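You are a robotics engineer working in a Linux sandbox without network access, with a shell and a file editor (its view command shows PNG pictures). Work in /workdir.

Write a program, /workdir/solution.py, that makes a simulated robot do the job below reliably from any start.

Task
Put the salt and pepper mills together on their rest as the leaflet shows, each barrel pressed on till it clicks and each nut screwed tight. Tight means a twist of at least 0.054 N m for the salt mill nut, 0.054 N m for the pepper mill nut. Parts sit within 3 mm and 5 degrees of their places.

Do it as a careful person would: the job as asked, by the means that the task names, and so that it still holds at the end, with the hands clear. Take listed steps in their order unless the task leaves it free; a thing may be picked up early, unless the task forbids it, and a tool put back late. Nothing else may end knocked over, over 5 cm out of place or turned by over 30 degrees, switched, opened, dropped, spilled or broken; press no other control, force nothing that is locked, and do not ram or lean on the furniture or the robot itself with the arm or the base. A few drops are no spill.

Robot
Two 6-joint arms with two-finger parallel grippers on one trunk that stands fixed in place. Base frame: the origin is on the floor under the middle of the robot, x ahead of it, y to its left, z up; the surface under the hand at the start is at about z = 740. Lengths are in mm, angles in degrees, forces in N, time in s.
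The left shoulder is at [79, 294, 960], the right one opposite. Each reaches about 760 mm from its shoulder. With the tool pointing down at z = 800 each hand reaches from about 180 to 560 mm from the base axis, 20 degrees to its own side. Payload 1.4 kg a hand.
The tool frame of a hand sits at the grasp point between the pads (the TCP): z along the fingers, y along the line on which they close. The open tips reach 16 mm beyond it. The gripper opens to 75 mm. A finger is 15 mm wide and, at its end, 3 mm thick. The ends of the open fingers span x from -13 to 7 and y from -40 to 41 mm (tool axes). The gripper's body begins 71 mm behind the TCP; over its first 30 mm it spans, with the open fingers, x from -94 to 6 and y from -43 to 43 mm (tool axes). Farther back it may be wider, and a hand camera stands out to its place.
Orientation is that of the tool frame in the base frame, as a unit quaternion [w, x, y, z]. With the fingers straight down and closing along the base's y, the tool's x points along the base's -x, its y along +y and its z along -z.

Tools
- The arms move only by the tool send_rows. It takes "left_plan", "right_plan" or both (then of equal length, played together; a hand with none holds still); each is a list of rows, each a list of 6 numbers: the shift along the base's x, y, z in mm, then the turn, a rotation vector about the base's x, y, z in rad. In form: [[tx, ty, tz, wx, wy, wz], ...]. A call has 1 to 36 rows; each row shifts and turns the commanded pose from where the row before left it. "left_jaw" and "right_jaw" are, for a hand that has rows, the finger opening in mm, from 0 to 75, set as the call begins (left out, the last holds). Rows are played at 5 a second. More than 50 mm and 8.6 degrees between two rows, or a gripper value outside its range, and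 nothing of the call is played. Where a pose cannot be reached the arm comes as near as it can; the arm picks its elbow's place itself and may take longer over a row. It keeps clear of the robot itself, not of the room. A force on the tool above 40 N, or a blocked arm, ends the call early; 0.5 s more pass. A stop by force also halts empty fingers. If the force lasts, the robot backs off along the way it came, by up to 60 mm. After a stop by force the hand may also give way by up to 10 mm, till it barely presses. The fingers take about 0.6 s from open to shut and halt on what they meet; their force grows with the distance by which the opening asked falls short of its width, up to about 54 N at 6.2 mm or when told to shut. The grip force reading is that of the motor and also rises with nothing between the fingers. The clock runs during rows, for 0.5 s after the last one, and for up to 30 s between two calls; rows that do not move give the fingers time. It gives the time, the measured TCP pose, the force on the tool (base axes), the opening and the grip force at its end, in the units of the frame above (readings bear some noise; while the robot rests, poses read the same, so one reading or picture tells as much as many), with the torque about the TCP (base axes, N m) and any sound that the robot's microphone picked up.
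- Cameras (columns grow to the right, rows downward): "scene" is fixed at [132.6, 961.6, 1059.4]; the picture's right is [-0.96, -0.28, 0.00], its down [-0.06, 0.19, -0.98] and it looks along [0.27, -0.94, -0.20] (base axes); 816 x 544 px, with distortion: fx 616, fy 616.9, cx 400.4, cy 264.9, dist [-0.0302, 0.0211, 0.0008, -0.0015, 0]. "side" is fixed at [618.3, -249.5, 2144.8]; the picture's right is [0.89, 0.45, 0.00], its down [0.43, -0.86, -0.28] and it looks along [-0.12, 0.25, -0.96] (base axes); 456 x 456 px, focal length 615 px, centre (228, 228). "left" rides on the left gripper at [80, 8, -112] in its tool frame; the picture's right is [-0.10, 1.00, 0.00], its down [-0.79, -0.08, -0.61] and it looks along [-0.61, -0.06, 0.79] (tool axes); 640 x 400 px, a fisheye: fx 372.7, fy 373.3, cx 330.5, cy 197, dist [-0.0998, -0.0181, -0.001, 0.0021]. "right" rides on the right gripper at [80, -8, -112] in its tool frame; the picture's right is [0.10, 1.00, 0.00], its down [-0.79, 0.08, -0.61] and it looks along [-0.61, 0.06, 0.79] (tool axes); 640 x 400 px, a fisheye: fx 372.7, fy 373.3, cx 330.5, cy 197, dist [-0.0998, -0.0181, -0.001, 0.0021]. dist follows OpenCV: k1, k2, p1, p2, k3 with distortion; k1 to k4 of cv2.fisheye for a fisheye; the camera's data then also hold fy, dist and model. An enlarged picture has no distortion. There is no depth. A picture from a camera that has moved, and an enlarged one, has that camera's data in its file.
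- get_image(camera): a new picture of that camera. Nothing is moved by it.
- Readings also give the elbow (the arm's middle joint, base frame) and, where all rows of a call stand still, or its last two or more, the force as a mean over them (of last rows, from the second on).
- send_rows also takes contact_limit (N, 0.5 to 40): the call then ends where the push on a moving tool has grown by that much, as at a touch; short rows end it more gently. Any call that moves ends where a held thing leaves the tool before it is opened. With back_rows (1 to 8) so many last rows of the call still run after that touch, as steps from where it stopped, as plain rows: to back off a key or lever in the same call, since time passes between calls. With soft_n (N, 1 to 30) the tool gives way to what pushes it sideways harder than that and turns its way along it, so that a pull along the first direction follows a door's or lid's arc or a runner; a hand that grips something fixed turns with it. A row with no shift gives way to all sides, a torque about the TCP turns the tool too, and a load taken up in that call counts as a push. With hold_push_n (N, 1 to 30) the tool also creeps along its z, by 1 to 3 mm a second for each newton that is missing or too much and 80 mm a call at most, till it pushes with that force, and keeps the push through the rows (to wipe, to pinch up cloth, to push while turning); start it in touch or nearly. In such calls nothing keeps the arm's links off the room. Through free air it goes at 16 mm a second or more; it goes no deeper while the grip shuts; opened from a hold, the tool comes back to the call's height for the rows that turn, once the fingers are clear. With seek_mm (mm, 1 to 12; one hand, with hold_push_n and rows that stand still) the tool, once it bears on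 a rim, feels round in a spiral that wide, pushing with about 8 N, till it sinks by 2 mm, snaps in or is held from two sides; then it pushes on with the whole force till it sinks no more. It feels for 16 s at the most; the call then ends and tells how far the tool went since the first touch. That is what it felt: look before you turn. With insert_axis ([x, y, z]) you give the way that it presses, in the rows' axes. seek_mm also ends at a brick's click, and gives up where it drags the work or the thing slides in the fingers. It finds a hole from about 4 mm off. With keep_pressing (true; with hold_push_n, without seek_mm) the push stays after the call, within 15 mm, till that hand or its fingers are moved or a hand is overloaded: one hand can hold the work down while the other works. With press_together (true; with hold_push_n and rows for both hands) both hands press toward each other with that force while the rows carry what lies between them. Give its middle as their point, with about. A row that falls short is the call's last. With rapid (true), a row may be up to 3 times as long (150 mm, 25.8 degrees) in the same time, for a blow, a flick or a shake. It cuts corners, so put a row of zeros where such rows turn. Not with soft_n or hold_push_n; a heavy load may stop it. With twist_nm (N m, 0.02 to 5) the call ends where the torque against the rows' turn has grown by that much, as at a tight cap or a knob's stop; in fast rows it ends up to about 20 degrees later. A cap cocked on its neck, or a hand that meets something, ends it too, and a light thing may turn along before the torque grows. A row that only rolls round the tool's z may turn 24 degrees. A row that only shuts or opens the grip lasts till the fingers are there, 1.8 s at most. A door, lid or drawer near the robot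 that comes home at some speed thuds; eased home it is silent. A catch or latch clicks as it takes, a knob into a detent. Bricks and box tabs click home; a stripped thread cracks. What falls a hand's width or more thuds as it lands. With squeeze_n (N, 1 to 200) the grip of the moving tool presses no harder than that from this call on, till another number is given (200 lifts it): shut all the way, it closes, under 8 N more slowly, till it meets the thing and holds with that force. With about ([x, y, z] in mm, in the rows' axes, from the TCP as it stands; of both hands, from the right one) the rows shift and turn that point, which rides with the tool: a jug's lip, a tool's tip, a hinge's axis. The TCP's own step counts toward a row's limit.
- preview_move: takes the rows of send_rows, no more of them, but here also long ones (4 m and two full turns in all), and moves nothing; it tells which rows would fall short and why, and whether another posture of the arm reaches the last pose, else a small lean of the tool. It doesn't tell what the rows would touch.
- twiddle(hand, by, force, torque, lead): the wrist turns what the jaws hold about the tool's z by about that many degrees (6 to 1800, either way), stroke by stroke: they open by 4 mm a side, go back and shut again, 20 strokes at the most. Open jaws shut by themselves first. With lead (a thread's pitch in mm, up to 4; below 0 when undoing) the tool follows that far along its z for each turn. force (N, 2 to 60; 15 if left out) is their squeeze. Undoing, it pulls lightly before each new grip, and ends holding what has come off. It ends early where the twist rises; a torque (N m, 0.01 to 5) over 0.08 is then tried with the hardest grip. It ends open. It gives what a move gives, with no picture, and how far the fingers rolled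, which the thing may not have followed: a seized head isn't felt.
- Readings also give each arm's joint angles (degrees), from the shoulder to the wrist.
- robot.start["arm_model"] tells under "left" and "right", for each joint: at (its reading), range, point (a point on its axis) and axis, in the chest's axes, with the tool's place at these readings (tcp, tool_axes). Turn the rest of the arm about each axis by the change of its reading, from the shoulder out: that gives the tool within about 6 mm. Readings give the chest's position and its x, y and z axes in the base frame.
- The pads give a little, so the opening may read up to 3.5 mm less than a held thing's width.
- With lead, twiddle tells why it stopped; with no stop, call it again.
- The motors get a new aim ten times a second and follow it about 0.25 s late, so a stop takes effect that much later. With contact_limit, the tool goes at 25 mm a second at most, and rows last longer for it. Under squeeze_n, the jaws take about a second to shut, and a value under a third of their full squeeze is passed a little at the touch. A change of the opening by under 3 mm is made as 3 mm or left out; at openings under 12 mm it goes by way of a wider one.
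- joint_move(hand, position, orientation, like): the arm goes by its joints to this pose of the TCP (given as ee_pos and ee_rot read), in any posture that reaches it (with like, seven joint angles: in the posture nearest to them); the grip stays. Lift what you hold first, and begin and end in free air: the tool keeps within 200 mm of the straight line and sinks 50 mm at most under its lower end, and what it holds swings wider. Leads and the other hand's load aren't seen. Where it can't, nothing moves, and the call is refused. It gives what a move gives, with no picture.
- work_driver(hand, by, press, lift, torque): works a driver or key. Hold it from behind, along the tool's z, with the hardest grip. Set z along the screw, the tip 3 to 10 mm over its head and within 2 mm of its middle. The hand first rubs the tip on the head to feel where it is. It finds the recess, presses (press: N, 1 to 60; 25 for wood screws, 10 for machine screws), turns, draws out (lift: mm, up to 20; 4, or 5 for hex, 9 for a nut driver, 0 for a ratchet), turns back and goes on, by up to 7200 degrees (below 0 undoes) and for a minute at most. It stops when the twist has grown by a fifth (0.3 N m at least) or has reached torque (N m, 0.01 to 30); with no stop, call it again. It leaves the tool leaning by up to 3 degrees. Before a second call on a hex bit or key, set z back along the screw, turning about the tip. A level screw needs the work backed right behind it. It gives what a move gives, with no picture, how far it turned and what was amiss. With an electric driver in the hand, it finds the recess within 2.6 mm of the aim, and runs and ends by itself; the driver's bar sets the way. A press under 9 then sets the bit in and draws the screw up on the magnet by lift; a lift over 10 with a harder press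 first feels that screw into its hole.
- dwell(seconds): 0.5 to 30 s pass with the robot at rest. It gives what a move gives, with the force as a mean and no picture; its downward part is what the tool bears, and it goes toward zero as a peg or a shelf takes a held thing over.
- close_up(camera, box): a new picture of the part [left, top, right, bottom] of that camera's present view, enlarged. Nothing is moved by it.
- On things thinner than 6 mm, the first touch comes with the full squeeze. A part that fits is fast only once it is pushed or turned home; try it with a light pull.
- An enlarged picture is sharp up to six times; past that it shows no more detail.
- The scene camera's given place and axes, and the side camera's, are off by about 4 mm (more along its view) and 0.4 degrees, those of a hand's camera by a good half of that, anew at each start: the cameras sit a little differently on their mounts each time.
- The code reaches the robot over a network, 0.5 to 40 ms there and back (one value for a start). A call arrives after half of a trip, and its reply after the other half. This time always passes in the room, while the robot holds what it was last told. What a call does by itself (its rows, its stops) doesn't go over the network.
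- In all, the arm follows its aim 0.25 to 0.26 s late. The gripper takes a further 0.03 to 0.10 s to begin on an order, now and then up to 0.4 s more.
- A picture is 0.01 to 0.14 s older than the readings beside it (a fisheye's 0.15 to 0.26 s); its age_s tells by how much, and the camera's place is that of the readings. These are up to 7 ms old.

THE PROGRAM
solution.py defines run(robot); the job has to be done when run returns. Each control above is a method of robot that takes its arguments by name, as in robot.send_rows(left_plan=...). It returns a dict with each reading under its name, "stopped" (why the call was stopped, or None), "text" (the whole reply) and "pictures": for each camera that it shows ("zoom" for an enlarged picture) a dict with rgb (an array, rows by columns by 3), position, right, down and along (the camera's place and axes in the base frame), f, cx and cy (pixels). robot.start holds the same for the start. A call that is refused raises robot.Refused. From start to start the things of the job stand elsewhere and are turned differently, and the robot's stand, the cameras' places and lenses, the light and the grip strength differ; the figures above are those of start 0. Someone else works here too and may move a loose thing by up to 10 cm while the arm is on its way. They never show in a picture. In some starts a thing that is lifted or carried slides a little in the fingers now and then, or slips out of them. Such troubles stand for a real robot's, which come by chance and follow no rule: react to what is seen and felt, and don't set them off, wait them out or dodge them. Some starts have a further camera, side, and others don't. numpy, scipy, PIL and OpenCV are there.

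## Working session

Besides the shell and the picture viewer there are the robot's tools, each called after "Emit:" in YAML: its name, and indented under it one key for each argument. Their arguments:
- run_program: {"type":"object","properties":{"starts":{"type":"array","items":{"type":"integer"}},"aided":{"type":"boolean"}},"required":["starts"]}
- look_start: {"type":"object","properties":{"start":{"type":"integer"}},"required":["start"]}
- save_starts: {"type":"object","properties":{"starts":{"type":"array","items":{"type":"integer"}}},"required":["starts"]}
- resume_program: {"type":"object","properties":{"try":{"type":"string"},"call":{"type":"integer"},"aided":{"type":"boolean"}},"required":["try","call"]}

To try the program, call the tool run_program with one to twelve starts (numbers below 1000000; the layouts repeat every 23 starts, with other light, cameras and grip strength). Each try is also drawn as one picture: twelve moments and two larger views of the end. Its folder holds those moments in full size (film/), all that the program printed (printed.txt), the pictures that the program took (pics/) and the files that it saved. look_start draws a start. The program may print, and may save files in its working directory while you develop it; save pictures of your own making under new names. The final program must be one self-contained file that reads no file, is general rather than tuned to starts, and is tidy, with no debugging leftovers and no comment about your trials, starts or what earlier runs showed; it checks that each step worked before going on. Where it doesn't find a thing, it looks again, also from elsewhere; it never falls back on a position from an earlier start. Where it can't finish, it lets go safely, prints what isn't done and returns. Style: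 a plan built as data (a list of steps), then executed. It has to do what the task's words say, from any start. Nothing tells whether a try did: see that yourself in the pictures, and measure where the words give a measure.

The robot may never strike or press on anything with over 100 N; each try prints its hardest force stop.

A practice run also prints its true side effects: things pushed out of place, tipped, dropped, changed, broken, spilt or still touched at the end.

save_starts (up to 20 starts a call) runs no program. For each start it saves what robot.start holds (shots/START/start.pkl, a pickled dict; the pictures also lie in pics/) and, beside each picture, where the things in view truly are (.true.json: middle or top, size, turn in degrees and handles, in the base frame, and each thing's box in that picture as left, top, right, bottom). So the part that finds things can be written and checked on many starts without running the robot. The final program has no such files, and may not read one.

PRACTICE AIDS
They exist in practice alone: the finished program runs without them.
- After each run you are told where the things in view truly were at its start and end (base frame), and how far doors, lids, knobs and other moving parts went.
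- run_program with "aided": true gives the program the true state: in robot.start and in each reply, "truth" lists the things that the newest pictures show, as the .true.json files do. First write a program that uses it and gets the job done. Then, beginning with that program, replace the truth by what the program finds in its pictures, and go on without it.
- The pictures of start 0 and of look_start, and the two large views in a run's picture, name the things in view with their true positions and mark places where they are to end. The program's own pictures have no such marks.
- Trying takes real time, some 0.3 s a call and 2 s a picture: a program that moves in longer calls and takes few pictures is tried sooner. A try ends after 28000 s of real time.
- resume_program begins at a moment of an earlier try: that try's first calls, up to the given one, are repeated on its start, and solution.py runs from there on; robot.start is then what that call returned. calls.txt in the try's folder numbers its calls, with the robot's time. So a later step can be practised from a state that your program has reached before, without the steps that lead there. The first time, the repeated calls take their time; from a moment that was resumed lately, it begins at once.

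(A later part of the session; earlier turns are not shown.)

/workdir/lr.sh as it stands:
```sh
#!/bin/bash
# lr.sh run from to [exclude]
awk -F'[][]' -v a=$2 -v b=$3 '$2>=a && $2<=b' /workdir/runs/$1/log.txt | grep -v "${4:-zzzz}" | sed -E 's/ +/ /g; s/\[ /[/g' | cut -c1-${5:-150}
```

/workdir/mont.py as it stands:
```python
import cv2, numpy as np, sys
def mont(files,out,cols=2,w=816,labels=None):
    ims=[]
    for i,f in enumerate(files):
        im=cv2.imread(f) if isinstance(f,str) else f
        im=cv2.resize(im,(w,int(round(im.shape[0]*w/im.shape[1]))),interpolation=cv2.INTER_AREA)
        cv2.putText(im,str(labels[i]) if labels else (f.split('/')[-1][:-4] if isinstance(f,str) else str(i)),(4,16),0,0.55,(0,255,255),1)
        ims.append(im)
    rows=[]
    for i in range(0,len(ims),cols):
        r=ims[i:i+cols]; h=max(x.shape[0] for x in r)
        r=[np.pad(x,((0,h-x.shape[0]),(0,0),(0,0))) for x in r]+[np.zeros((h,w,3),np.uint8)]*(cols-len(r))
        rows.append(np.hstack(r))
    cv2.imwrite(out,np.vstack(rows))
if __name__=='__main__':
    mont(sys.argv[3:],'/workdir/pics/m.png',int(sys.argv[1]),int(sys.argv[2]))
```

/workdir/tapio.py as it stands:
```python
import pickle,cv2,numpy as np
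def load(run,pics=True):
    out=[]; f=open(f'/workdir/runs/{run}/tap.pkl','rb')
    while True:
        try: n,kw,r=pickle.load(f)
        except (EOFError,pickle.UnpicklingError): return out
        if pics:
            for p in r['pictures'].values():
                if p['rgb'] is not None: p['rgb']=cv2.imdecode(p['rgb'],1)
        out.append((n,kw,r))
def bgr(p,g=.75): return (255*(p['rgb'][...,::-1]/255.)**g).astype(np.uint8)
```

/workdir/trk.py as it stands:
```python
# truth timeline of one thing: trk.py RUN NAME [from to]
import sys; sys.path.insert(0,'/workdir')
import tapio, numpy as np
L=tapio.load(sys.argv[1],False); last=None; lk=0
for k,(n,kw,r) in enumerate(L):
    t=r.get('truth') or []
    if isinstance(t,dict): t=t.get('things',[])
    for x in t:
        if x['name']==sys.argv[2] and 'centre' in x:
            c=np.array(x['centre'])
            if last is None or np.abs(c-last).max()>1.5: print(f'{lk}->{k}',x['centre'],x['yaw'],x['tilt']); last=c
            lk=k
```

```bash
cd /workdir; python3 mont.py 4 400 runs/026_start30/v/{274,275,276,277,279,280,281,282,283,284,285,288}.jpg; python3 trk.py 026_start30 "salt mill head" | tail -8; python3 trk.py 026_start30 "salt mill nut" | tail; ./lr.sh 026_start30 740 801 'xxxx' 200
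```

```text
734->735 [490.0, 32.0, 915.0] -141.0 0
735->736 [490.0, 32.0, 909.0] -141.0 0
736->737 [490.0, 32.0, 904.0] -141.0 0
737->738 [491.0, 31.0, 888.0] -141.0 1
738->739 [491.0, 31.0, 886.0] -141.0 1
740->741 [490.0, 31.0, 882.0] -141.0 1
741->742 [491.0, 31.0, 880.0] -141.0 1
742->743 [490.0, 31.0, 878.0] -141.0 1
819->820 [491.0, 29.0, 920.0] -24.0 1
820->821 [492.0, 28.0, 916.0] -25.0 1
822->823 [493.0, 27.0, 918.0] -25.0 1
823->824 [491.0, 28.0, 921.0] -25.0 0
825->826 [490.0, 29.0, 917.0] -25.0 1
826->827 [491.0, 28.0, 915.0] -25.0 1
828->829 [492.0, 27.0, 913.0] -25.0 1
833->834 [488.0, 27.0, 913.0] -114.0 1
835->836 [313.0, 26.0, 750.0] 151.0 90
836->837 [316.0, 23.0, 750.0] 159.0 82
[740] lower 5.0 p0 miss [0.4 0. 2.5] F [1. -0.3 -0.8]
[741] lower 2.5 p0 miss [-0. 0.3 1.9] F [-0.4 -0.7 0.3]
[742] lower 0.0 p0 miss [0.3 0. 2.8] F [-0.3 -0.2 0.2]
[743] lower -2.5 p0 miss [0.1 0.2 3.3] F [-1.6 1.3 1.1]
[744] lower -5.0 p0 miss [0.4 0.1 5.8] F [0.4 -0.5 3.8]
[745] lower -2.7 p1 miss [0.2 0.4 3.2] F [0.1 0.2 3.1]
[746] lower -2.9 p2 miss [0.2 0.4 3.6] F [2.8 -1. 3.9]
[747] lower -2.8 p3 miss [-0. 0.4 2.9] F [0.3 0.7 3.5]
[747] met 0.030248237904288544
[752] v260 r see head 0.71 s11 n101 d[0.4 -0.3 1.3 -0.7 0.7] 
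[752] key 69.0 now 0.0 peak 0 next 0 world 40.5
[752] v261 l see head 0.71 s2 n131 d[0. 0.7 -0.3 0.6 0. ] 
[752] key 72.5 now 73.0 peak 6 next 3 world 44.0
[752] SEATED salt head [-1. 0.2 1.2] tilt 0.5 TRUE foot(491.0,30.0,767.0 y-40.0 t0) shaft(491.0,31.0,829.0 y-50.0 t0) ring(491.0,30.0,780.0 y140.0 t0) sleeve(491.0,31.0,792.0 y41.0 t0) collar(491.0,31
[752] ===== 18 fit the pepper mill's head clock 1030 real 2088 cpu 104
[752] PLAN head at [517.2 -209.5 758. ] right pitch 18 bearing 270 pick 0.7 total 0.7
[755] v262 r see head 0.69 s3 n137 d[0.2 -1. 0.8 -0.1 -0.1] 
[755] key 89.5 now 89.0 peak 7 next 3 world 89.5
[757] v263 r see head 0.67 s1 n140 d[-0.6 -0. 0.1 -0.2 0.1] 
[757] key 89.5 now 89.5 peak 7 next 2 world 89.5
[760] grip head 50.7 force [-0. 0. 1.3] pads on part [1.8 0. 13.9]
[763] v264 r see head 0.71 s4 n112 d[1. 0.3 -0. 0.6 0.5] 
[763] key 89.5 now 89.5 peak 4 next 1 world 89.6
[763] place 0.0032374762959859462 True [491.2 -72.3 864.8]
[764] WATCH cost 2.1 dist 300 from vertical 69 own 44 apart 79
[767] v265 r see head 0.61 s2 n114 d[-0.2 0.1 0.1 0.1 0.5] 
[767] key 89.5 now 87.5 peak 4 next 2 world 119.7
[767] v266 l see head 0.74 s4 n96 d[-1.1 -0.9 -0.4 -0.7 -0.6] 
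[767] key 89.5 now 0.0 peak 0 next 0 world 119.6
[767] v267 r see shaft 0.69 s7 n115 d[0.1 -0.8 0.9 0.1 -0. ] 
[767] v268 l see shaft 0.57 s3 n113 d[0.8 -0.3 -0.5 0.1 0.1] 
[767] line_up miss [0.3 -2.3 4.8] turn [-0.9 0.3 -0.5]
[768] lower 65.8 p0 miss [-0.2 -0.8 -6.4] F [-2. -1.5 0.2]
[769] lower 55.4 p0 miss [0.9 0.6 -6.8] F [3.5 0.5 0.3]
[770] lower 47.1 p0 miss [0.8 1.3 -1.9] F [1.5 0.4 -0.1]
[771] lower 47.1 p0 miss [0.4 0.5 -2.3] F [-0.2 0.5 -0.8]
[772] lower 43.3 p0 miss [0.7 0.7 -0.9] F [1.6 1.4 0.2]
[773] lower 40.8 p0 miss [-0.3 0.2 -1.4] F [0.3 0.6 0.7]
[774] lower 37.9 p0 miss [-0.3 0.1 -1.9] F [2.3 0.9 0.1]
[775] lower 34.5 p0 miss [-0.4 0.1 -1.8] F [2.1 0.5 -0.9]
[776] lower 31.3 p0 miss [-0.5 -0.1 -2.5] F [1.7 -0.1 -1. ]
[777] lower 27.2 p0 miss [-0.4 0.5 -1.3] F [0.8 0.6 -0.9]
[778] lower 10.0 p0 miss [0.7 0.8 2.9] F [-0.5 -0.7 -0.2]
[779] lower 7.5 p0 miss [-0.2 0.5 1.4] F [-4.5 -1.6 -1.5]
[780] lower 5.0 p0 miss [0.7 1. 4.3] F [3.1 1.5 0.9]
[781] lower 5.8 p1 miss [-0.9 0.1 -0.1] F [0.4 -0.6 0.7]
[782] lower 3.3 p0 miss [-0.3 0.4 1.7] F [-0.5 -0.6 -0.4]
[783] lower 0.8 p0 miss [0.3 0.7 4.1] F [1.2 0.3 0.4]
[784] lower 1.3 p1 miss [-0.6 0.1 -0.8] F [1.1 -0.8 -0.5]
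[785] lower -1.2 p0 miss [0.1 0.6 2.2] F [2.9 0.8 0.6]
[786] lower -3.7 p0 miss [0.5 0.6 4.6] F [2.9 0.3 4.3]
[787] lower -2.5 p1 miss [0.2 0.6 3.2] F [0.9 0.5 2.4]
[788] lower -2.9 p2 miss [0.1 0.5 2.9] F [-3.4 -1.2 1.3]
[789] lower -3.4 p3 miss [0.1 0.4 3.5] F [-0.5 -0.6 1.6]
[789] met 0.04157344452198686
[794] v269 l see head 0.70 s4 n98 d[-1.3 1.5 0.5 0.3 -0.1] 
[794] key 89.5 now 0.0 peak 0 next 0 world 120.2
[794] v270 r see head 0.69 s4 n133 d[1. 0.5 -0.6 -0.4 -0.1] 
[794] key 87.5 now 87.0 peak 5 next 3 world 118.2
[794] SEATED pepper head [-0.5 0.3 -0.2] tilt 0.1 TRUE foot(490.0,-71.0,767.0 y-149.0 t0) shaft(490.0,-71.0,829.0 y-59.0 t0) ring(491.0,-70.0,780.0 y-149.0 t0) sleeve(490.0,-71.0,792.0 y-88.0 t0) coll
[794] ===== 19 fit the salt mill's nut clock 1083 real 2219 cpu 108
[794] PLAN nut at [382.5 -138. 749. ] left pitch 24 bearing 310 pick 1.8 total 2.1
[797] v271 l see nut 0.58 s1 n162 d[0. -0.1 0.1 -0.9 0.1] 
[799] v272 l see nut 0.60 s8 n169 d[0.1 -0.2 -1.4 -1.1 -0. ] 
```

View /workdir/pics/m.png

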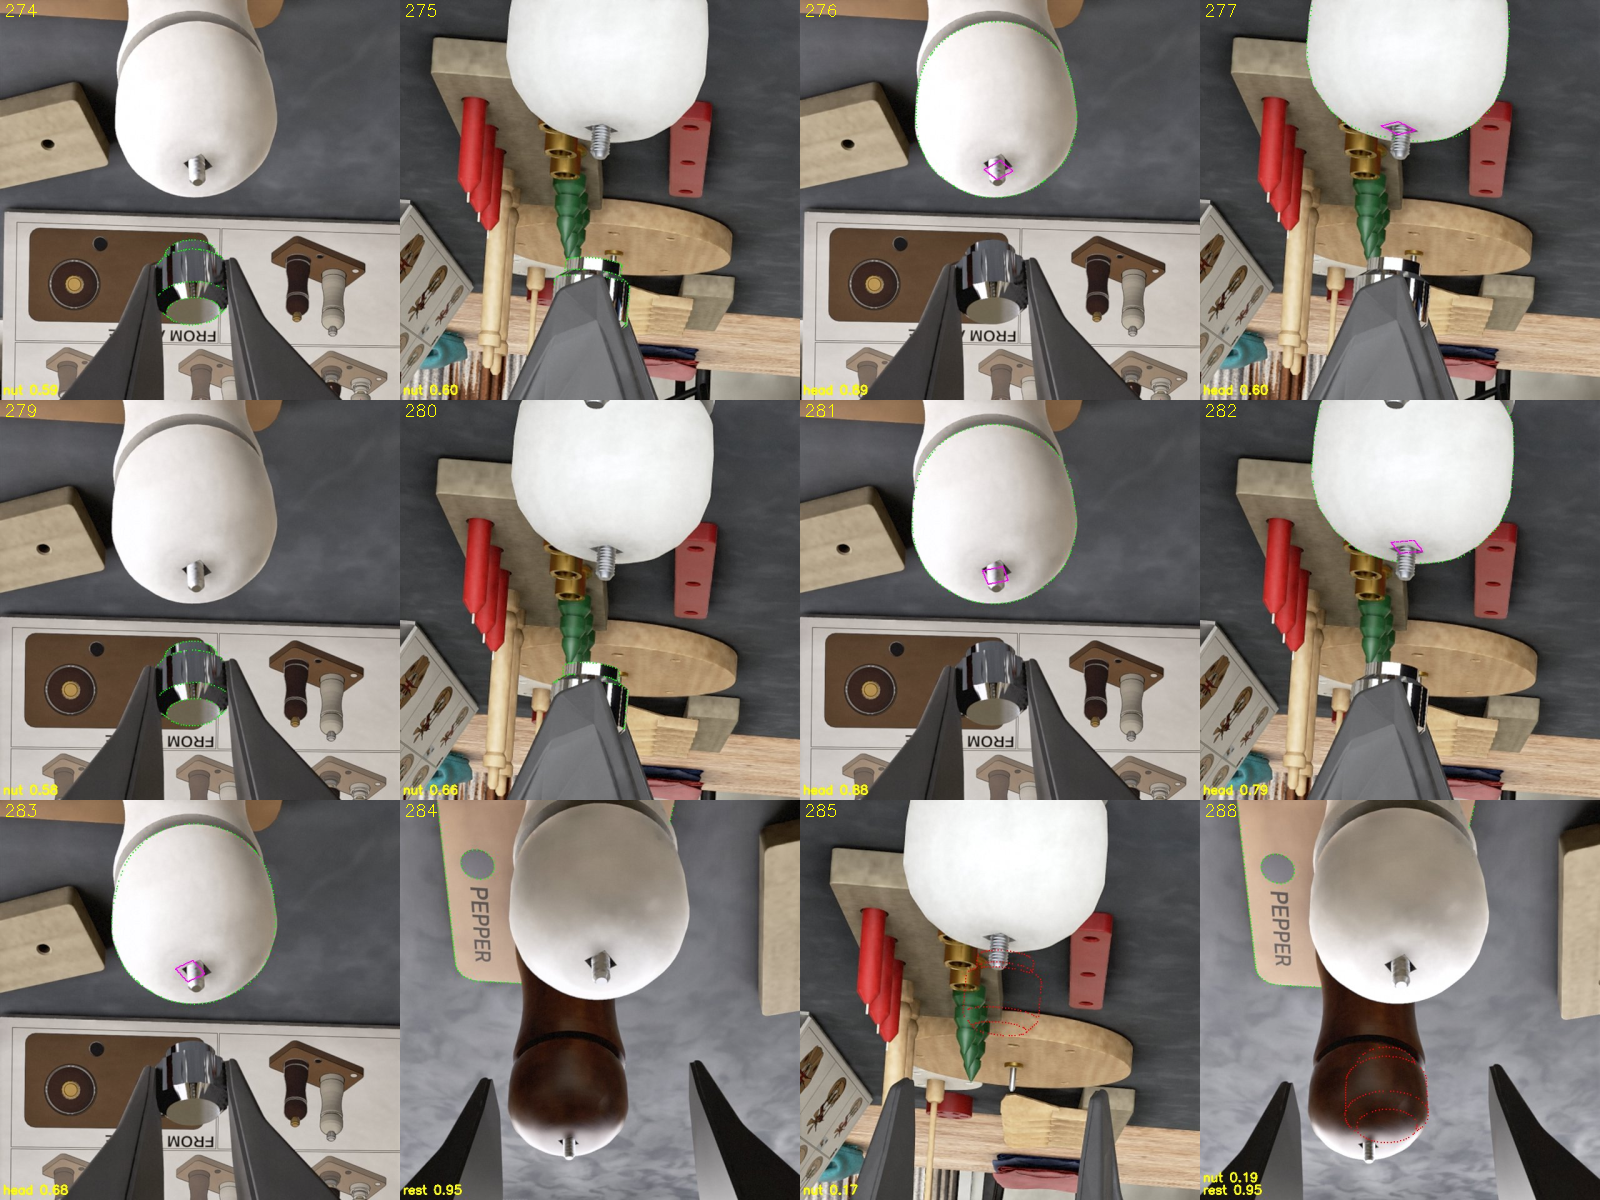

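```bash
cd /workdir; cat m/b_shapes.py
```

```text
from a_geometry import *


# ---------------------------------------------------------------- shapes of the things

Edges = namedtuple('Edges', 'points tangents')


def pick_edges(edges, chosen):
    return Edges(edges.points[chosen], edges.tangents[chosen])


def join_edges(parts):
    return Edges(*(np.concatenate(field) for field in zip(*parts)))


def moved_edges(T, edges):
    return Edges(carry(T, edges.points), edges.tangents @ np.swapaxes(T[..., :3, :3], -1, -2))


def polyline(corners, step=1.0):
    """Edge samples along straight lines from corner to corner."""
    parts = []
    for a, b in itertools.pairwise(np.array(corners, float)):
        count = max(1, round(np.linalg.norm(b - a) / step))
        parts.append(Edges(a + (b - a) * ((np.arange(count) + 0.5) / count)[:, None], np.tile(unit(b - a), (count, 1))))
    return join_edges(parts)


def arc(centre, radius, step, start=0.0, sweep=2 * np.pi):
    count = max(3, round(radius * sweep / step))
    a = start + sweep * (np.arange(count) + 0.5) / count
    return Edges(centre + radius * np.c_[np.cos(a), np.sin(a), 0 * a], np.c_[-np.sin(a), np.cos(a), 0 * a])


def grid(*axes):
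    return np.stack(np.meshgrid(*axes, indexing='ij'), -1).reshape(-1, len(axes))


def box_corners(low, high):
    return grid(*zip(low, high)).astype(float)


def box_edges(low, high, eye, step=1.0):
    """The edges of a box that border on a face turned to the eye."""
    parts = []
    for a, b in itertools.combinations(box_corners(low, high), 2):
        shared = a == b
        if shared.sum() == 2 and (shared & np.where(a == low, eye < a, eye > a)).any():
            parts.append(polyline([a, b], step))
    return join_edges(parts)


def evened(edges, eye, centre, step):
    """One sample at the most for each small cell of the view from the eye."""
    cells = np.round(unit(edges.points - eye) * np.linalg.norm(eye - centre) / step) @ [1, 4e3, 16e6]
    return pick_edges(edges, np.sort(np.unique(cells, return_index=True)[1]))


class Hull:
    """The convex hull of some corners."""

    def __init__(self, corners):
        self.corners = np.array(corners, float)
        self.planes = np.unique(np.round(ConvexHull(corners).equations, 4), axis=0)

    def distance(self, points):
        return (points @ self.planes[:, :3].T + self.planes[:, 3]).max(-1)

    def hides(self, eye, points, grow=-0.1):
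        slope = (points - eye) @ self.planes[:, :3].T
        slope[np.abs(slope) < 1e-9] = 1e-9
        cut = (grow - self.planes[:, :3] @ eye - self.planes[:, 3]) / slope
        return np.where(slope < 0, cut, 0).max(1) < np.where(slope > 0, cut, 1).min(1).clip(None, 1)


class Block(Hull):
    """A box with the lines that mark it out in a picture; they repeat every period round its z."""
    round = False
    key_period = None

    def __init__(self, low, high, lines, period):
        super().__init__(box_corners(low, high))
        self.lines, self.period = join_edges(lines), period
        self.centre, self.restings = self.corners.mean(0), [np.eye(4)]
        self.skin = grid(*(np.linspace(a, b, round((b - a) / 10) + 1) for a, b in zip(low[:2], high[:2])), high[2:])

    def edges(self, eye, key=None):
        return self.lines


class Lathe:
    """A turned part, given by its section as (radius, height) corners, counter-clockwise.

    A keyed part also has features that repeat every key_period round its axis; key(eye) gives their edges.
    The bands (radius, bottom, top) are the cylinders that the hand has to keep clear of.
    """
    round = True

    def __init__(self, section, key=None, key_period=None, bands=None):
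        self.section = np.array(section, float)
        self.key, self.key_period = key, key_period
        self.radius, self.height = self.section.max(0)
        self.bands = bands or [(self.radius, 0, self.height)]
        self.corners = box_corners((-self.radius, -self.radius, 0), (self.radius, self.radius, self.height))
        self.centre = self.corners.mean(0)
        self.sides = np.roll(self.section, -1, 0) - self.section
        self.normals = unit(self.sides[:, ::-1] * [1, -1])
        self.sharp = (self.normals * np.roll(self.normals, 1, 0)).sum(1) < 0.85
        self.step = min(1.3, self.radius / 12)
        self.side_of, self.part_of = self._spread(np.linalg.norm(self.sides, axis=1) / self.step)
        self.corner_of, turn = self._spread(self.section[:, 0] * 2 * np.pi / self.step)
        self.angle_of = 2 * np.pi * turn
        self.solid = np.zeros((int(self.height * 10) + 21, int(self.radius * 10) + 11), np.uint8)
        cv2.fillPoly(self.solid, [np.round((self.section + [0, 1]) * 10).astype(np.int32)], 1)
        self.solid = cv2.erode(self.solid, np.ones((3, 3), np.uint8))
        self.skin = np.concatenate([arc((0, 0, z), radius, 9).points for radius, bottom, top in self.bands
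                                    for z in np.linspace(bottom, top, int((top - bottom) / 9) + 2)])
        self.restings = self._restings()
        if cdist(self.section, [0, self.height] + self.section * [1, -1]).min(1).max() < 0.1:
            self.restings.pop()

    def _restings(self):
        """The ways in which it can lie on a level top, upright first."""
        heights, radii = np.nonzero(self.solid)
        balance = np.array([0, np.average(heights, weights=radii) / 10 - 1])
        hull, poses = ConvexHull(np.r_[self.section, self.section * [-1, 1]]), []
        for (a, b), (out, up, offset) in zip(hull.points[hull.simplices], hull.equations):
            if out > -1e-6 and (balance - a) @ (b - a) > 0 > (balance - b) @ (b - a):
                poses.append(shift(z=-offset) @ spin(1, np.arctan2(abs(out), -up)))
        return [shift(x=-carry(T, self.centre[None])[0, 0]) @ T for T in sorted(poses, key=tilt)]

    @staticmethod
    def _spread(counts):
        counts = np.ceil(counts).astype(int)
        return np.repeat(np.arange(len(counts)), counts), np.concatenate([(np.arange(n) + 0.5) / max(n, 1) for n in counts])

    def hides(self, eye, points):
        ray = unit(eye - points)
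        a = np.maximum((ray[:, :2] ** 2).sum(1), 1e-6)
        b = (ray[:, :2] * points[:, :2]).sum(1) / a
        half = np.sqrt(np.maximum(b ** 2 - ((points[:, :2] ** 2).sum(1) - self.radius ** 2) / a, 0))
        ends = np.sort((np.array([0, self.height]) - points[:, 2:]) / (ray[:, 2:] + 1e-9), axis=1)
        first, last = np.maximum(np.maximum(-b - half, ends[:, 0]), 0.5), np.minimum(-b + half, ends[:, 1])
        X = points[:, None] + ray[:, None] * (first[:, None] + (last - first)[:, None] * np.linspace(0, 1, 24) ** 1.5)[..., None]
        rows = np.clip(X[..., 2] * 10 + 10.5, 0, self.solid.shape[0] - 1).astype(int)
        columns = np.minimum(np.hypot(X[..., 0], X[..., 1]) * 10 + 0.5, self.solid.shape[1] - 1).astype(int)
        return (last > first) & self.solid[rows, columns].any(1)

    def turned_edges(self, eye):
        """The outline and the creases of the turned body, hidden or not."""
        out, bearing = np.hypot(eye[0], eye[1]), np.arctan2(eye[1], eye[0])
        at = self.section[self.side_of] + self.sides[self.side_of] * self.part_of[:, None]
        normal = self.normals[self.side_of]
        cosine = (at[:, 0] * normal[:, 0] - normal[:, 1] * (eye[2] - at[:, 1])) / (normal[:, 0] * out + 1e-9)
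        grazed = (np.abs(cosine) < 1) & (normal[:, 0] > 0)
        along = unit(self.sides[self.side_of[grazed]])
        parts = []
        for sign in (1, -1):
            a = bearing + sign * np.arccos(cosine[grazed])
            parts.append(Edges(*(np.c_[v[:, 0] * np.cos(a), v[:, 0] * np.sin(a), v[:, 1]] for v in (at[grazed], along))))
        at = self.section[self.corner_of]
        to_eye = np.c_[out * np.cos(self.angle_of - bearing) - at[:, 0], eye[2] - at[:, 1]]
        after, before = ((to_eye * self.normals[self.corner_of - k]).sum(1) > 0 for k in (0, 1))
        shown = (after != before) | (self.sharp[self.corner_of] & after)
        at, a = at[shown], self.angle_of[shown]
        parts.append(Edges(np.c_[at[:, 0] * np.cos(a), at[:, 0] * np.sin(a), at[:, 1]], np.c_[-np.sin(a), np.cos(a), 0 * a]))
        return join_edges(parts)

    def edges(self, eye, key=None):
        edges = self.turned_edges(eye)
        return evened(pick_edges(edges, ~self.hides(eye, edges.points)), eye, self.centre, self.step)

    def wall(self, eye):
        """Samples on the outer wall of the lowest band where it is turned to the eye, and how squarely it faces it."""
        at = self.section[self.side_of] + self.sides[self.side_of] * self.part_of[:, None]
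        normal, (_, bottom, top) = self.normals[self.side_of], self.bands[0]
        chosen = (normal[:, 0] > 0.9) & (np.abs(at[:, 1] - (bottom + top) / 2) < 0.36 * (top - bottom))
        facing = unit([np.hypot(*eye[:2]), eye[2]] - at[chosen].mean(0)) @ normal[chosen].mean(0)
        arcs = [arc((0, 0, z), radius, radius / 5, np.arctan2(eye[1], eye[0]) - 0.9, 1.8) for radius, z in at[chosen]]
        return join_edges(arcs), max(facing, 0)

    def key_edges(self, eye, angle):
        turns = spin(2, angle + np.arange(0, 2 * np.pi - 0.01, self.key_period))
        return join_edges([moved_edges(T, self.key(self, eye @ T[:3, :3])) for T in turns])

    def distance(self, points):
        out, best = np.hypot(points[..., 0], points[..., 1]), np.inf
        for radius, bottom, top in self.bands:
            a, b = out - radius, np.maximum(bottom - points[..., 2], points[..., 2] - top)
            best = np.minimum(best, np.hypot(np.maximum(a, 0), np.maximum(b, 0)) + np.minimum(np.maximum(a, b), 0))
        return best


class Shaft(Lathe):
    """The shaft: turned at both ends, with a square bar between them."""

    def edges(self, eye, key=None):
        edges = super().edges(eye)
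        if key is None:
            return edges
        z = edges.points[:, 2]
        return join_edges([pick_edges(edges, (z < BAR_BOTTOM - 0.1) | (z > BAR_TOP + 0.1)), self.key_edges(eye, key)])


def slot_edges(shape, eye):
    """The walls of a slot in the foot's spigot, and the side of the bridge below it."""
    parts = [polyline([(BRIDGE, -10, BRIDGE_TOP), (BRIDGE, 10, BRIDGE_TOP)], 1.0)]
    for y in (-SLOT / 2, SLOT / 2):
        parts.append(polyline([(18, y, 28), (21.3, y, 28)], 0.4))
        if eye[1] * y < y * y:
            parts.append(polyline([(17, y, 20), (22.3, y, 20)], 0.8))
        for x in (17, 22.3):
            if eye[1] * y < y * y or (eye[0] > x) == (x > 20):
                parts.append(polyline([(x, y, 20), (x, y, 27)], 0.8))
    edges = join_edges(parts)
    return pick_edges(edges, ~shape.hides(eye, edges.points + 6 * unit(eye - edges.points)))


def lug_edges(shape, eye):
    """The edges of a lug, but for those that cannot be told from the ring's outline."""
    edges = box_edges((16.9, -LUG / 2, LUG_BOTTOM), (LUG_OUT, LUG / 2, LUG_TOP), eye, 0.5)
    off_axis = np.abs(np.cross(unit((edges.points - eye) * [1, 1, 0]), edges.points)[:, 2])
    return pick_edges(edges, ~shape.hides(eye, edges.points) & (np.abs(off_axis - shape.radius) > 1.4))


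def square_hole_edges(shape, eye):
    return polyline([(SQUARE / 2, -SQUARE / 2, 36), (SQUARE / 2, SQUARE / 2, 36)], 0.4)


def bar_edges(shape, eye):
    a = BAR / 2
    edges = join_edges([polyline([(a, a, BAR_BOTTOM), (a, a, BAR_TOP)], 1.1), polyline([(a, -a, BAR_TOP), (a, a, BAR_TOP)], 1.1)])
    return pick_edges(edges, np.full(len(edges.points), eye[0] > a or eye[1] > a))


def rounded_rectangle(a, b, z, radius):
    lines = []
    for k, (x, y) in enumerate(((1, 1), (-1, 1), (-1, -1), (1, -1))):
        lines.append(arc((x * (a - radius), y * (b - radius), z), radius, 2.0, k * np.pi / 2, np.pi / 2))
        ends = [(x * a, radius - b, z), (x * a, b - radius, z)] if x == y else [(radius - a, y * b, z), (a - radius, y * b, z)]
        lines.append(polyline(ends, 2.0))
    return lines


def rest_lines():
    """The rest's outline, its two recesses and the dot beside each."""
    circles = [arc((x + dx, y, 20), radius, 2.0) for x in (-50, 50) for dx, y, radius in ((0, 9.5, 28.15), (-28, -36, 8))]
    return rounded_rectangle(100, 52, 20, 12.4) + circles


def finger_lines():
    """The outline of the open fingertips as the hand's camera sees it."""
    corners = (((5.2, 37.5, 12.7), (-6.6, 37.5, 11.7), (-27.1, 37.5, -15.7)),
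               ((5.55, 40.23, 13.5), (5.9, 41.83, 3.3), (6.5, 44.37, -13.7)), ((5.2, 37.7, 12.7), (5.2, 38.9, 12.7)))
    return [polyline(np.array(line) * (1, sign, 1), step) for sign in (-1, 1) for line, step in zip(corners, (1, 1, 0.2))]


SLOT, LUG, LUG_BOTTOM, LUG_TOP, LUG_OUT, SQUARE = 6.8, 5.8, 5.2, 11.3, 21.5, 6.4
BRIDGE, BRIDGE_TOP, BAR, BAR_BOTTOM, BAR_TOP = 8.6, 4.0, 5.85, 25.5, 138.0
SHAPES = {
    'rest': Block((-100, -52, 0), (100, 52, 20), rest_lines(), 2 * np.pi),
    'holder': Block((-62, -26, 0), (62, 26, 18), rounded_rectangle(62, 26, 18, 5), np.pi),
    'fingers': Block((-28, -45, -16), (7, 45, 16), finger_lines(), 2 * np.pi),
    'foot': Lathe([(3.2, 0), (26.2, 0), (27, 0.8), (27, 20), (22.5, 20), (22.5, 27), (21.5, 28), (18.25, 28), (17.25, 27),
                   (17.25, 16), (13, 16), (13, 4), (4.3, 4), (3.2, 3)], slot_edges, np.pi, [(27, 0, 20), (22.5, 20, 28)]),
    'shaft': Shaft([(0, 0), (2.2, 0), (3, 0.8), (3, 3.6), (11.4, 3.6), (11.4, 8), (6.35, BAR_BOTTOM), (3.6, BAR_BOTTOM), (3.6, BAR_TOP),
                    (2.4, BAR_TOP), (2.4, 149.3), (1.7, 150), (0, 150)], bar_edges, np.pi / 2, [(11.4, 4, 26), (4.2, 0, 150)]),
    'ring': Lathe([(13, 0), (16.2, 0), (17, 0.8), (17, 22), (10.5, 22), (10.5, 14), (12.3, 0.8)], lug_edges, np.pi,
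                  [(17, 0, 22), (LUG_OUT, LUG_BOTTOM, LUG_TOP)]),
    'sleeve': Lathe([(5.5, 0), (7.5, 0), (7.5, 22), (5.5, 22), (4.5, 21), (4.5, 1)]),
    'barrel': Lathe([(23.8, 0), (27, 0), (27, 12), (25.8, 20), (24, 28), (22.9, 36), (22.2, 44), (22.05, 52), (22.5, 60),
                     (23.4, 68), (24.8, 76), (25.5, 81), (25, 84), (16, 84), (16, 60), (17.3, 10), (23.8, 10)],
                    bands=[(27, 0, 24), (24, 24, 72), (25.5, 72, 84)]),
    'collar': Lathe([(6, 0), (14.2, 0), (15, 0.8), (15, 7), (21, 7), (21, 10), (12, 10), (12, 18), (11, 19), (4.5, 19),
                     (4.5, 1.5)], bands=[(21, 0, 10), (12, 10, 19)]),
    'head': Lathe([(0, 0), (24, 0), (25.2, 3), (25.7, 7), (25.9, 12), (26, 17), (25.35, 22), (23.9, 26), (21.55, 29),
                   (18.8, 32), (11, 34.7), (6, 35.7), (0, 36)], square_hole_edges, np.pi / 2),
    'nut': Lathe([(0, 0), (7.3, 0), (7.3, 3), (9.8, 5), (9.8, 15), (7, 18), (0, 18)]),
}

# How each part is handled. seat: its height over the floor of the recess. entries: the heights above the seat
# at which it enters another thing closely. slides: the height at which it may be let go. grips: the heights on the part
# at which it is taken from its top and from its bottom. width: its width there.
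Handling = namedtuple('Handling', 'seat entries slides grips width')
PARTS = {
    'foot': Handling(0, [(7, 'rest')], 3, (17.5, 6), 54),
    'shaft': Handling(0.7, [(12, 'foot')], 2.5, (72, 72), 6),
    'ring': Handling(16, [(12, 'foot')], 4.3, (20.5, 2), 34),
    'sleeve': Handling(27.5, [(124, 'shaft')], 35, (15, 7), 15),
    'barrel': Handling(20, [(8, 'foot')], 9.5, (46, 46), 46),
    'collar': Handling(97, [(54, 'shaft'), (7, 'barrel')], 3.5, (20, -1.5), 28),
    'head': Handling(107, [(44, 'shaft')], 5, (14, 12), 52),
    'nut': Handling(143, [(8, 'head')], 9.5, (12, 8), 19.6),
}
HOVER, RECESS, SHAFT_TIP = 40, 7, 151
```

```bash
cd /workdir; ./lr.sh 026_start28 930 980 'key ' 200; python3 trk.py 026_start28 "salt mill nut" | tail -22; python3 trk.py 026_start28 "salt mill head" | tail -4;  grep -h "met " runs/026_start*/log.txt | wc -l
```

```text
[933] v278 r see rest 0.81 s6 n100 d[0.2 -1.6 0.2 -0.5 -0.2] 
[933] v278 r see head 0.64 s6 n96 d[-0.8 -1.1 0.8 -0. -0.2] 
[933] v279 l see head 0.67 s5 n129 d[-0.3 0.5 0.3 0.2 0.9] 
[933] SEATED pepper head [0.5 0.1 0.3] tilt 0.2 TRUE foot(487.0,38.0,767.0 y-33.0 t0) shaft(486.0,38.0,829.0 y-44.0 t0) ring(487.0,38.0,780.0 y-33.0 t0) sleeve(486.0,38.0,792.0 y54.0 t0) collar(487.0,
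[933] ===== 19 fit the salt mill's nut clock 1262 real 2468 cpu 124
[933] PLAN nut at [388.4 -207.9 749. ] left pitch 30 bearing 300 pick 2.1 total 2.5
[937] v280 l see nut 0.64 s1 n159 d[0.4 0.2 0.3 -0.6 -0.6] 
[939] v281 l see nut 0.65 s1 n161 d[0. 0. 0.1 -0.7 -0.3] 
[942] grip nut 18.9 force [0.2 -0.4 -0.1] pads on part [-1. 1.9 9.7]
[945] v282 l see nut 0.71 s1 n126 d[-0.1 0.1 0.5 -0.7 0. ] 
[945] place 0.3645131776744417 True [488.4 130.8 905.6]
[946] WATCH cost 3.7 dist 350 from vertical 77 own 57 apart 67
[952] v283 l see nut 0.57 s0 n126 d[-0.6 -0.2 0.3 -0.1 0. ] 
[952] v284 r see nut 0.54 s0 n36 d[-0.2 -1.5 -0.2 0.4 -0.6] 
[952] v285 l see head 0.87 s5 n109 d[-1.5 -0.2 0.1 -0.6 -0. ] 
[952] v286 r see head 0.78 s14 n70 d[1.7 -1.9 0.3 6. -2.6] MOVED
[952] v287 l see head 0.70 s13 n110 d[-0.3 1. 0.2 -2.1 0.1] 
[952] line_up miss [-0.3 1.8 8.9] turn [0.1 -0.2 -0.1]
[953] lower 33.9 p0 miss [-0.6 2. 0.6] F [0.9 -0.8 0.7]
[954] lower 28.9 p0 miss [-0.4 1.3 0.7] F [0.5 -0.7 0.7]
[955] lower 23.9 p0 miss [-0.7 -0.1 0.7] F [1.7 -0.8 -0.3]
[956] lower 18.9 p0 miss [-0.8 -0.3 0.9] F [-0.1 0.4 0.7]
[957] lower 13.9 p0 miss [-1.2 -0.7 -2.9] F [0.7 -0.5 -0.3]
[958] lower 13.9 p0 miss [-1. -0.2 -3.2] F [-2.4 1.3 -0.5]
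[959] lower 9.2 p0 miss [1.3 -1.5 -0.9] F [0.9 -0.5 0.6]
[960] lower 6.7 p0 miss [2.2 -2. 1.4] F [1.5 0.2 1.7]
[961] lower 4.2 p0 miss [4.3 -2.8 3.8] F [-0.6 0. 3.3]
[962] lower 4.5 p1 miss [3.3 -2.3 2.7] F [-1.7 -0.1 3.5]
[963] lower 3.7 p2 miss [2.4 -2. 3.4] F [0.6 -0.8 4. ]
[964] lower 3.5 p3 miss [2.1 -2.3 2.8] F [-1.2 0.2 4.9]
[964] met 6.343682267633881
[973] v288 r see nut 0.16 s2 n165 d[-0. 1.5 -2.1 -0.4 -0.6] 
[973] v289 l see nut 0.10 s1 n159 d[0.6 -0.3 -0.2 -0.2 0.5] 
[974] v290 l see nut 0.09 s1 n165 d[0.2 0.2 -1.4 0.3 0. ] 
[975] v291 l see nut 0.26 s20 n150 d[1.9 0.1 30.8 21. 1.6] MOVED
[975] TROUBLE the nut is not where it should be
[975] ===== 17 fit the salt mill's head clock 1320 real 2611 cpu 127
[980] v292 l see nut 0.15 s3 n147 d[-0.3 0.8 -5.5 -1.8 0.9] MOVED
0->0 [390.0, -202.0, 749.0] 161.0 0
942->943 [387.0, -197.0, 771.0] 161.0 1
943->944 [387.0, -197.0, 781.0] 161.0 1
945->946 [487.0, 135.0, 944.0] -121.0 0
952->953 [487.0, 135.0, 940.0] -121.0 0
953->954 [487.0, 135.0, 934.0] -121.0 0
954->955 [487.0, 134.0, 929.0] -121.0 1
955->956 [487.0, 134.0, 925.0] -121.0 1
956->957 [486.0, 135.0, 915.0] -121.0 1
958->959 [489.0, 134.0, 913.0] -121.0 0
960->961 [492.0, 133.0, 913.0] -121.0 1
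962->963 [490.0, 133.0, 913.0] -121.0 1
964->965 [488.0, 132.0, 913.0] 149.0 1
966->967 [461.0, 80.0, 770.0] 17.0 82
853->854 [486.0, 138.0, 882.0] -50.0 2
855->856 [487.0, 138.0, 879.0] -50.0 2
960->961 [490.0, 137.0, 878.0] -50.0 1
962->963 [488.0, 137.0, 878.0] -50.0 0
176
```

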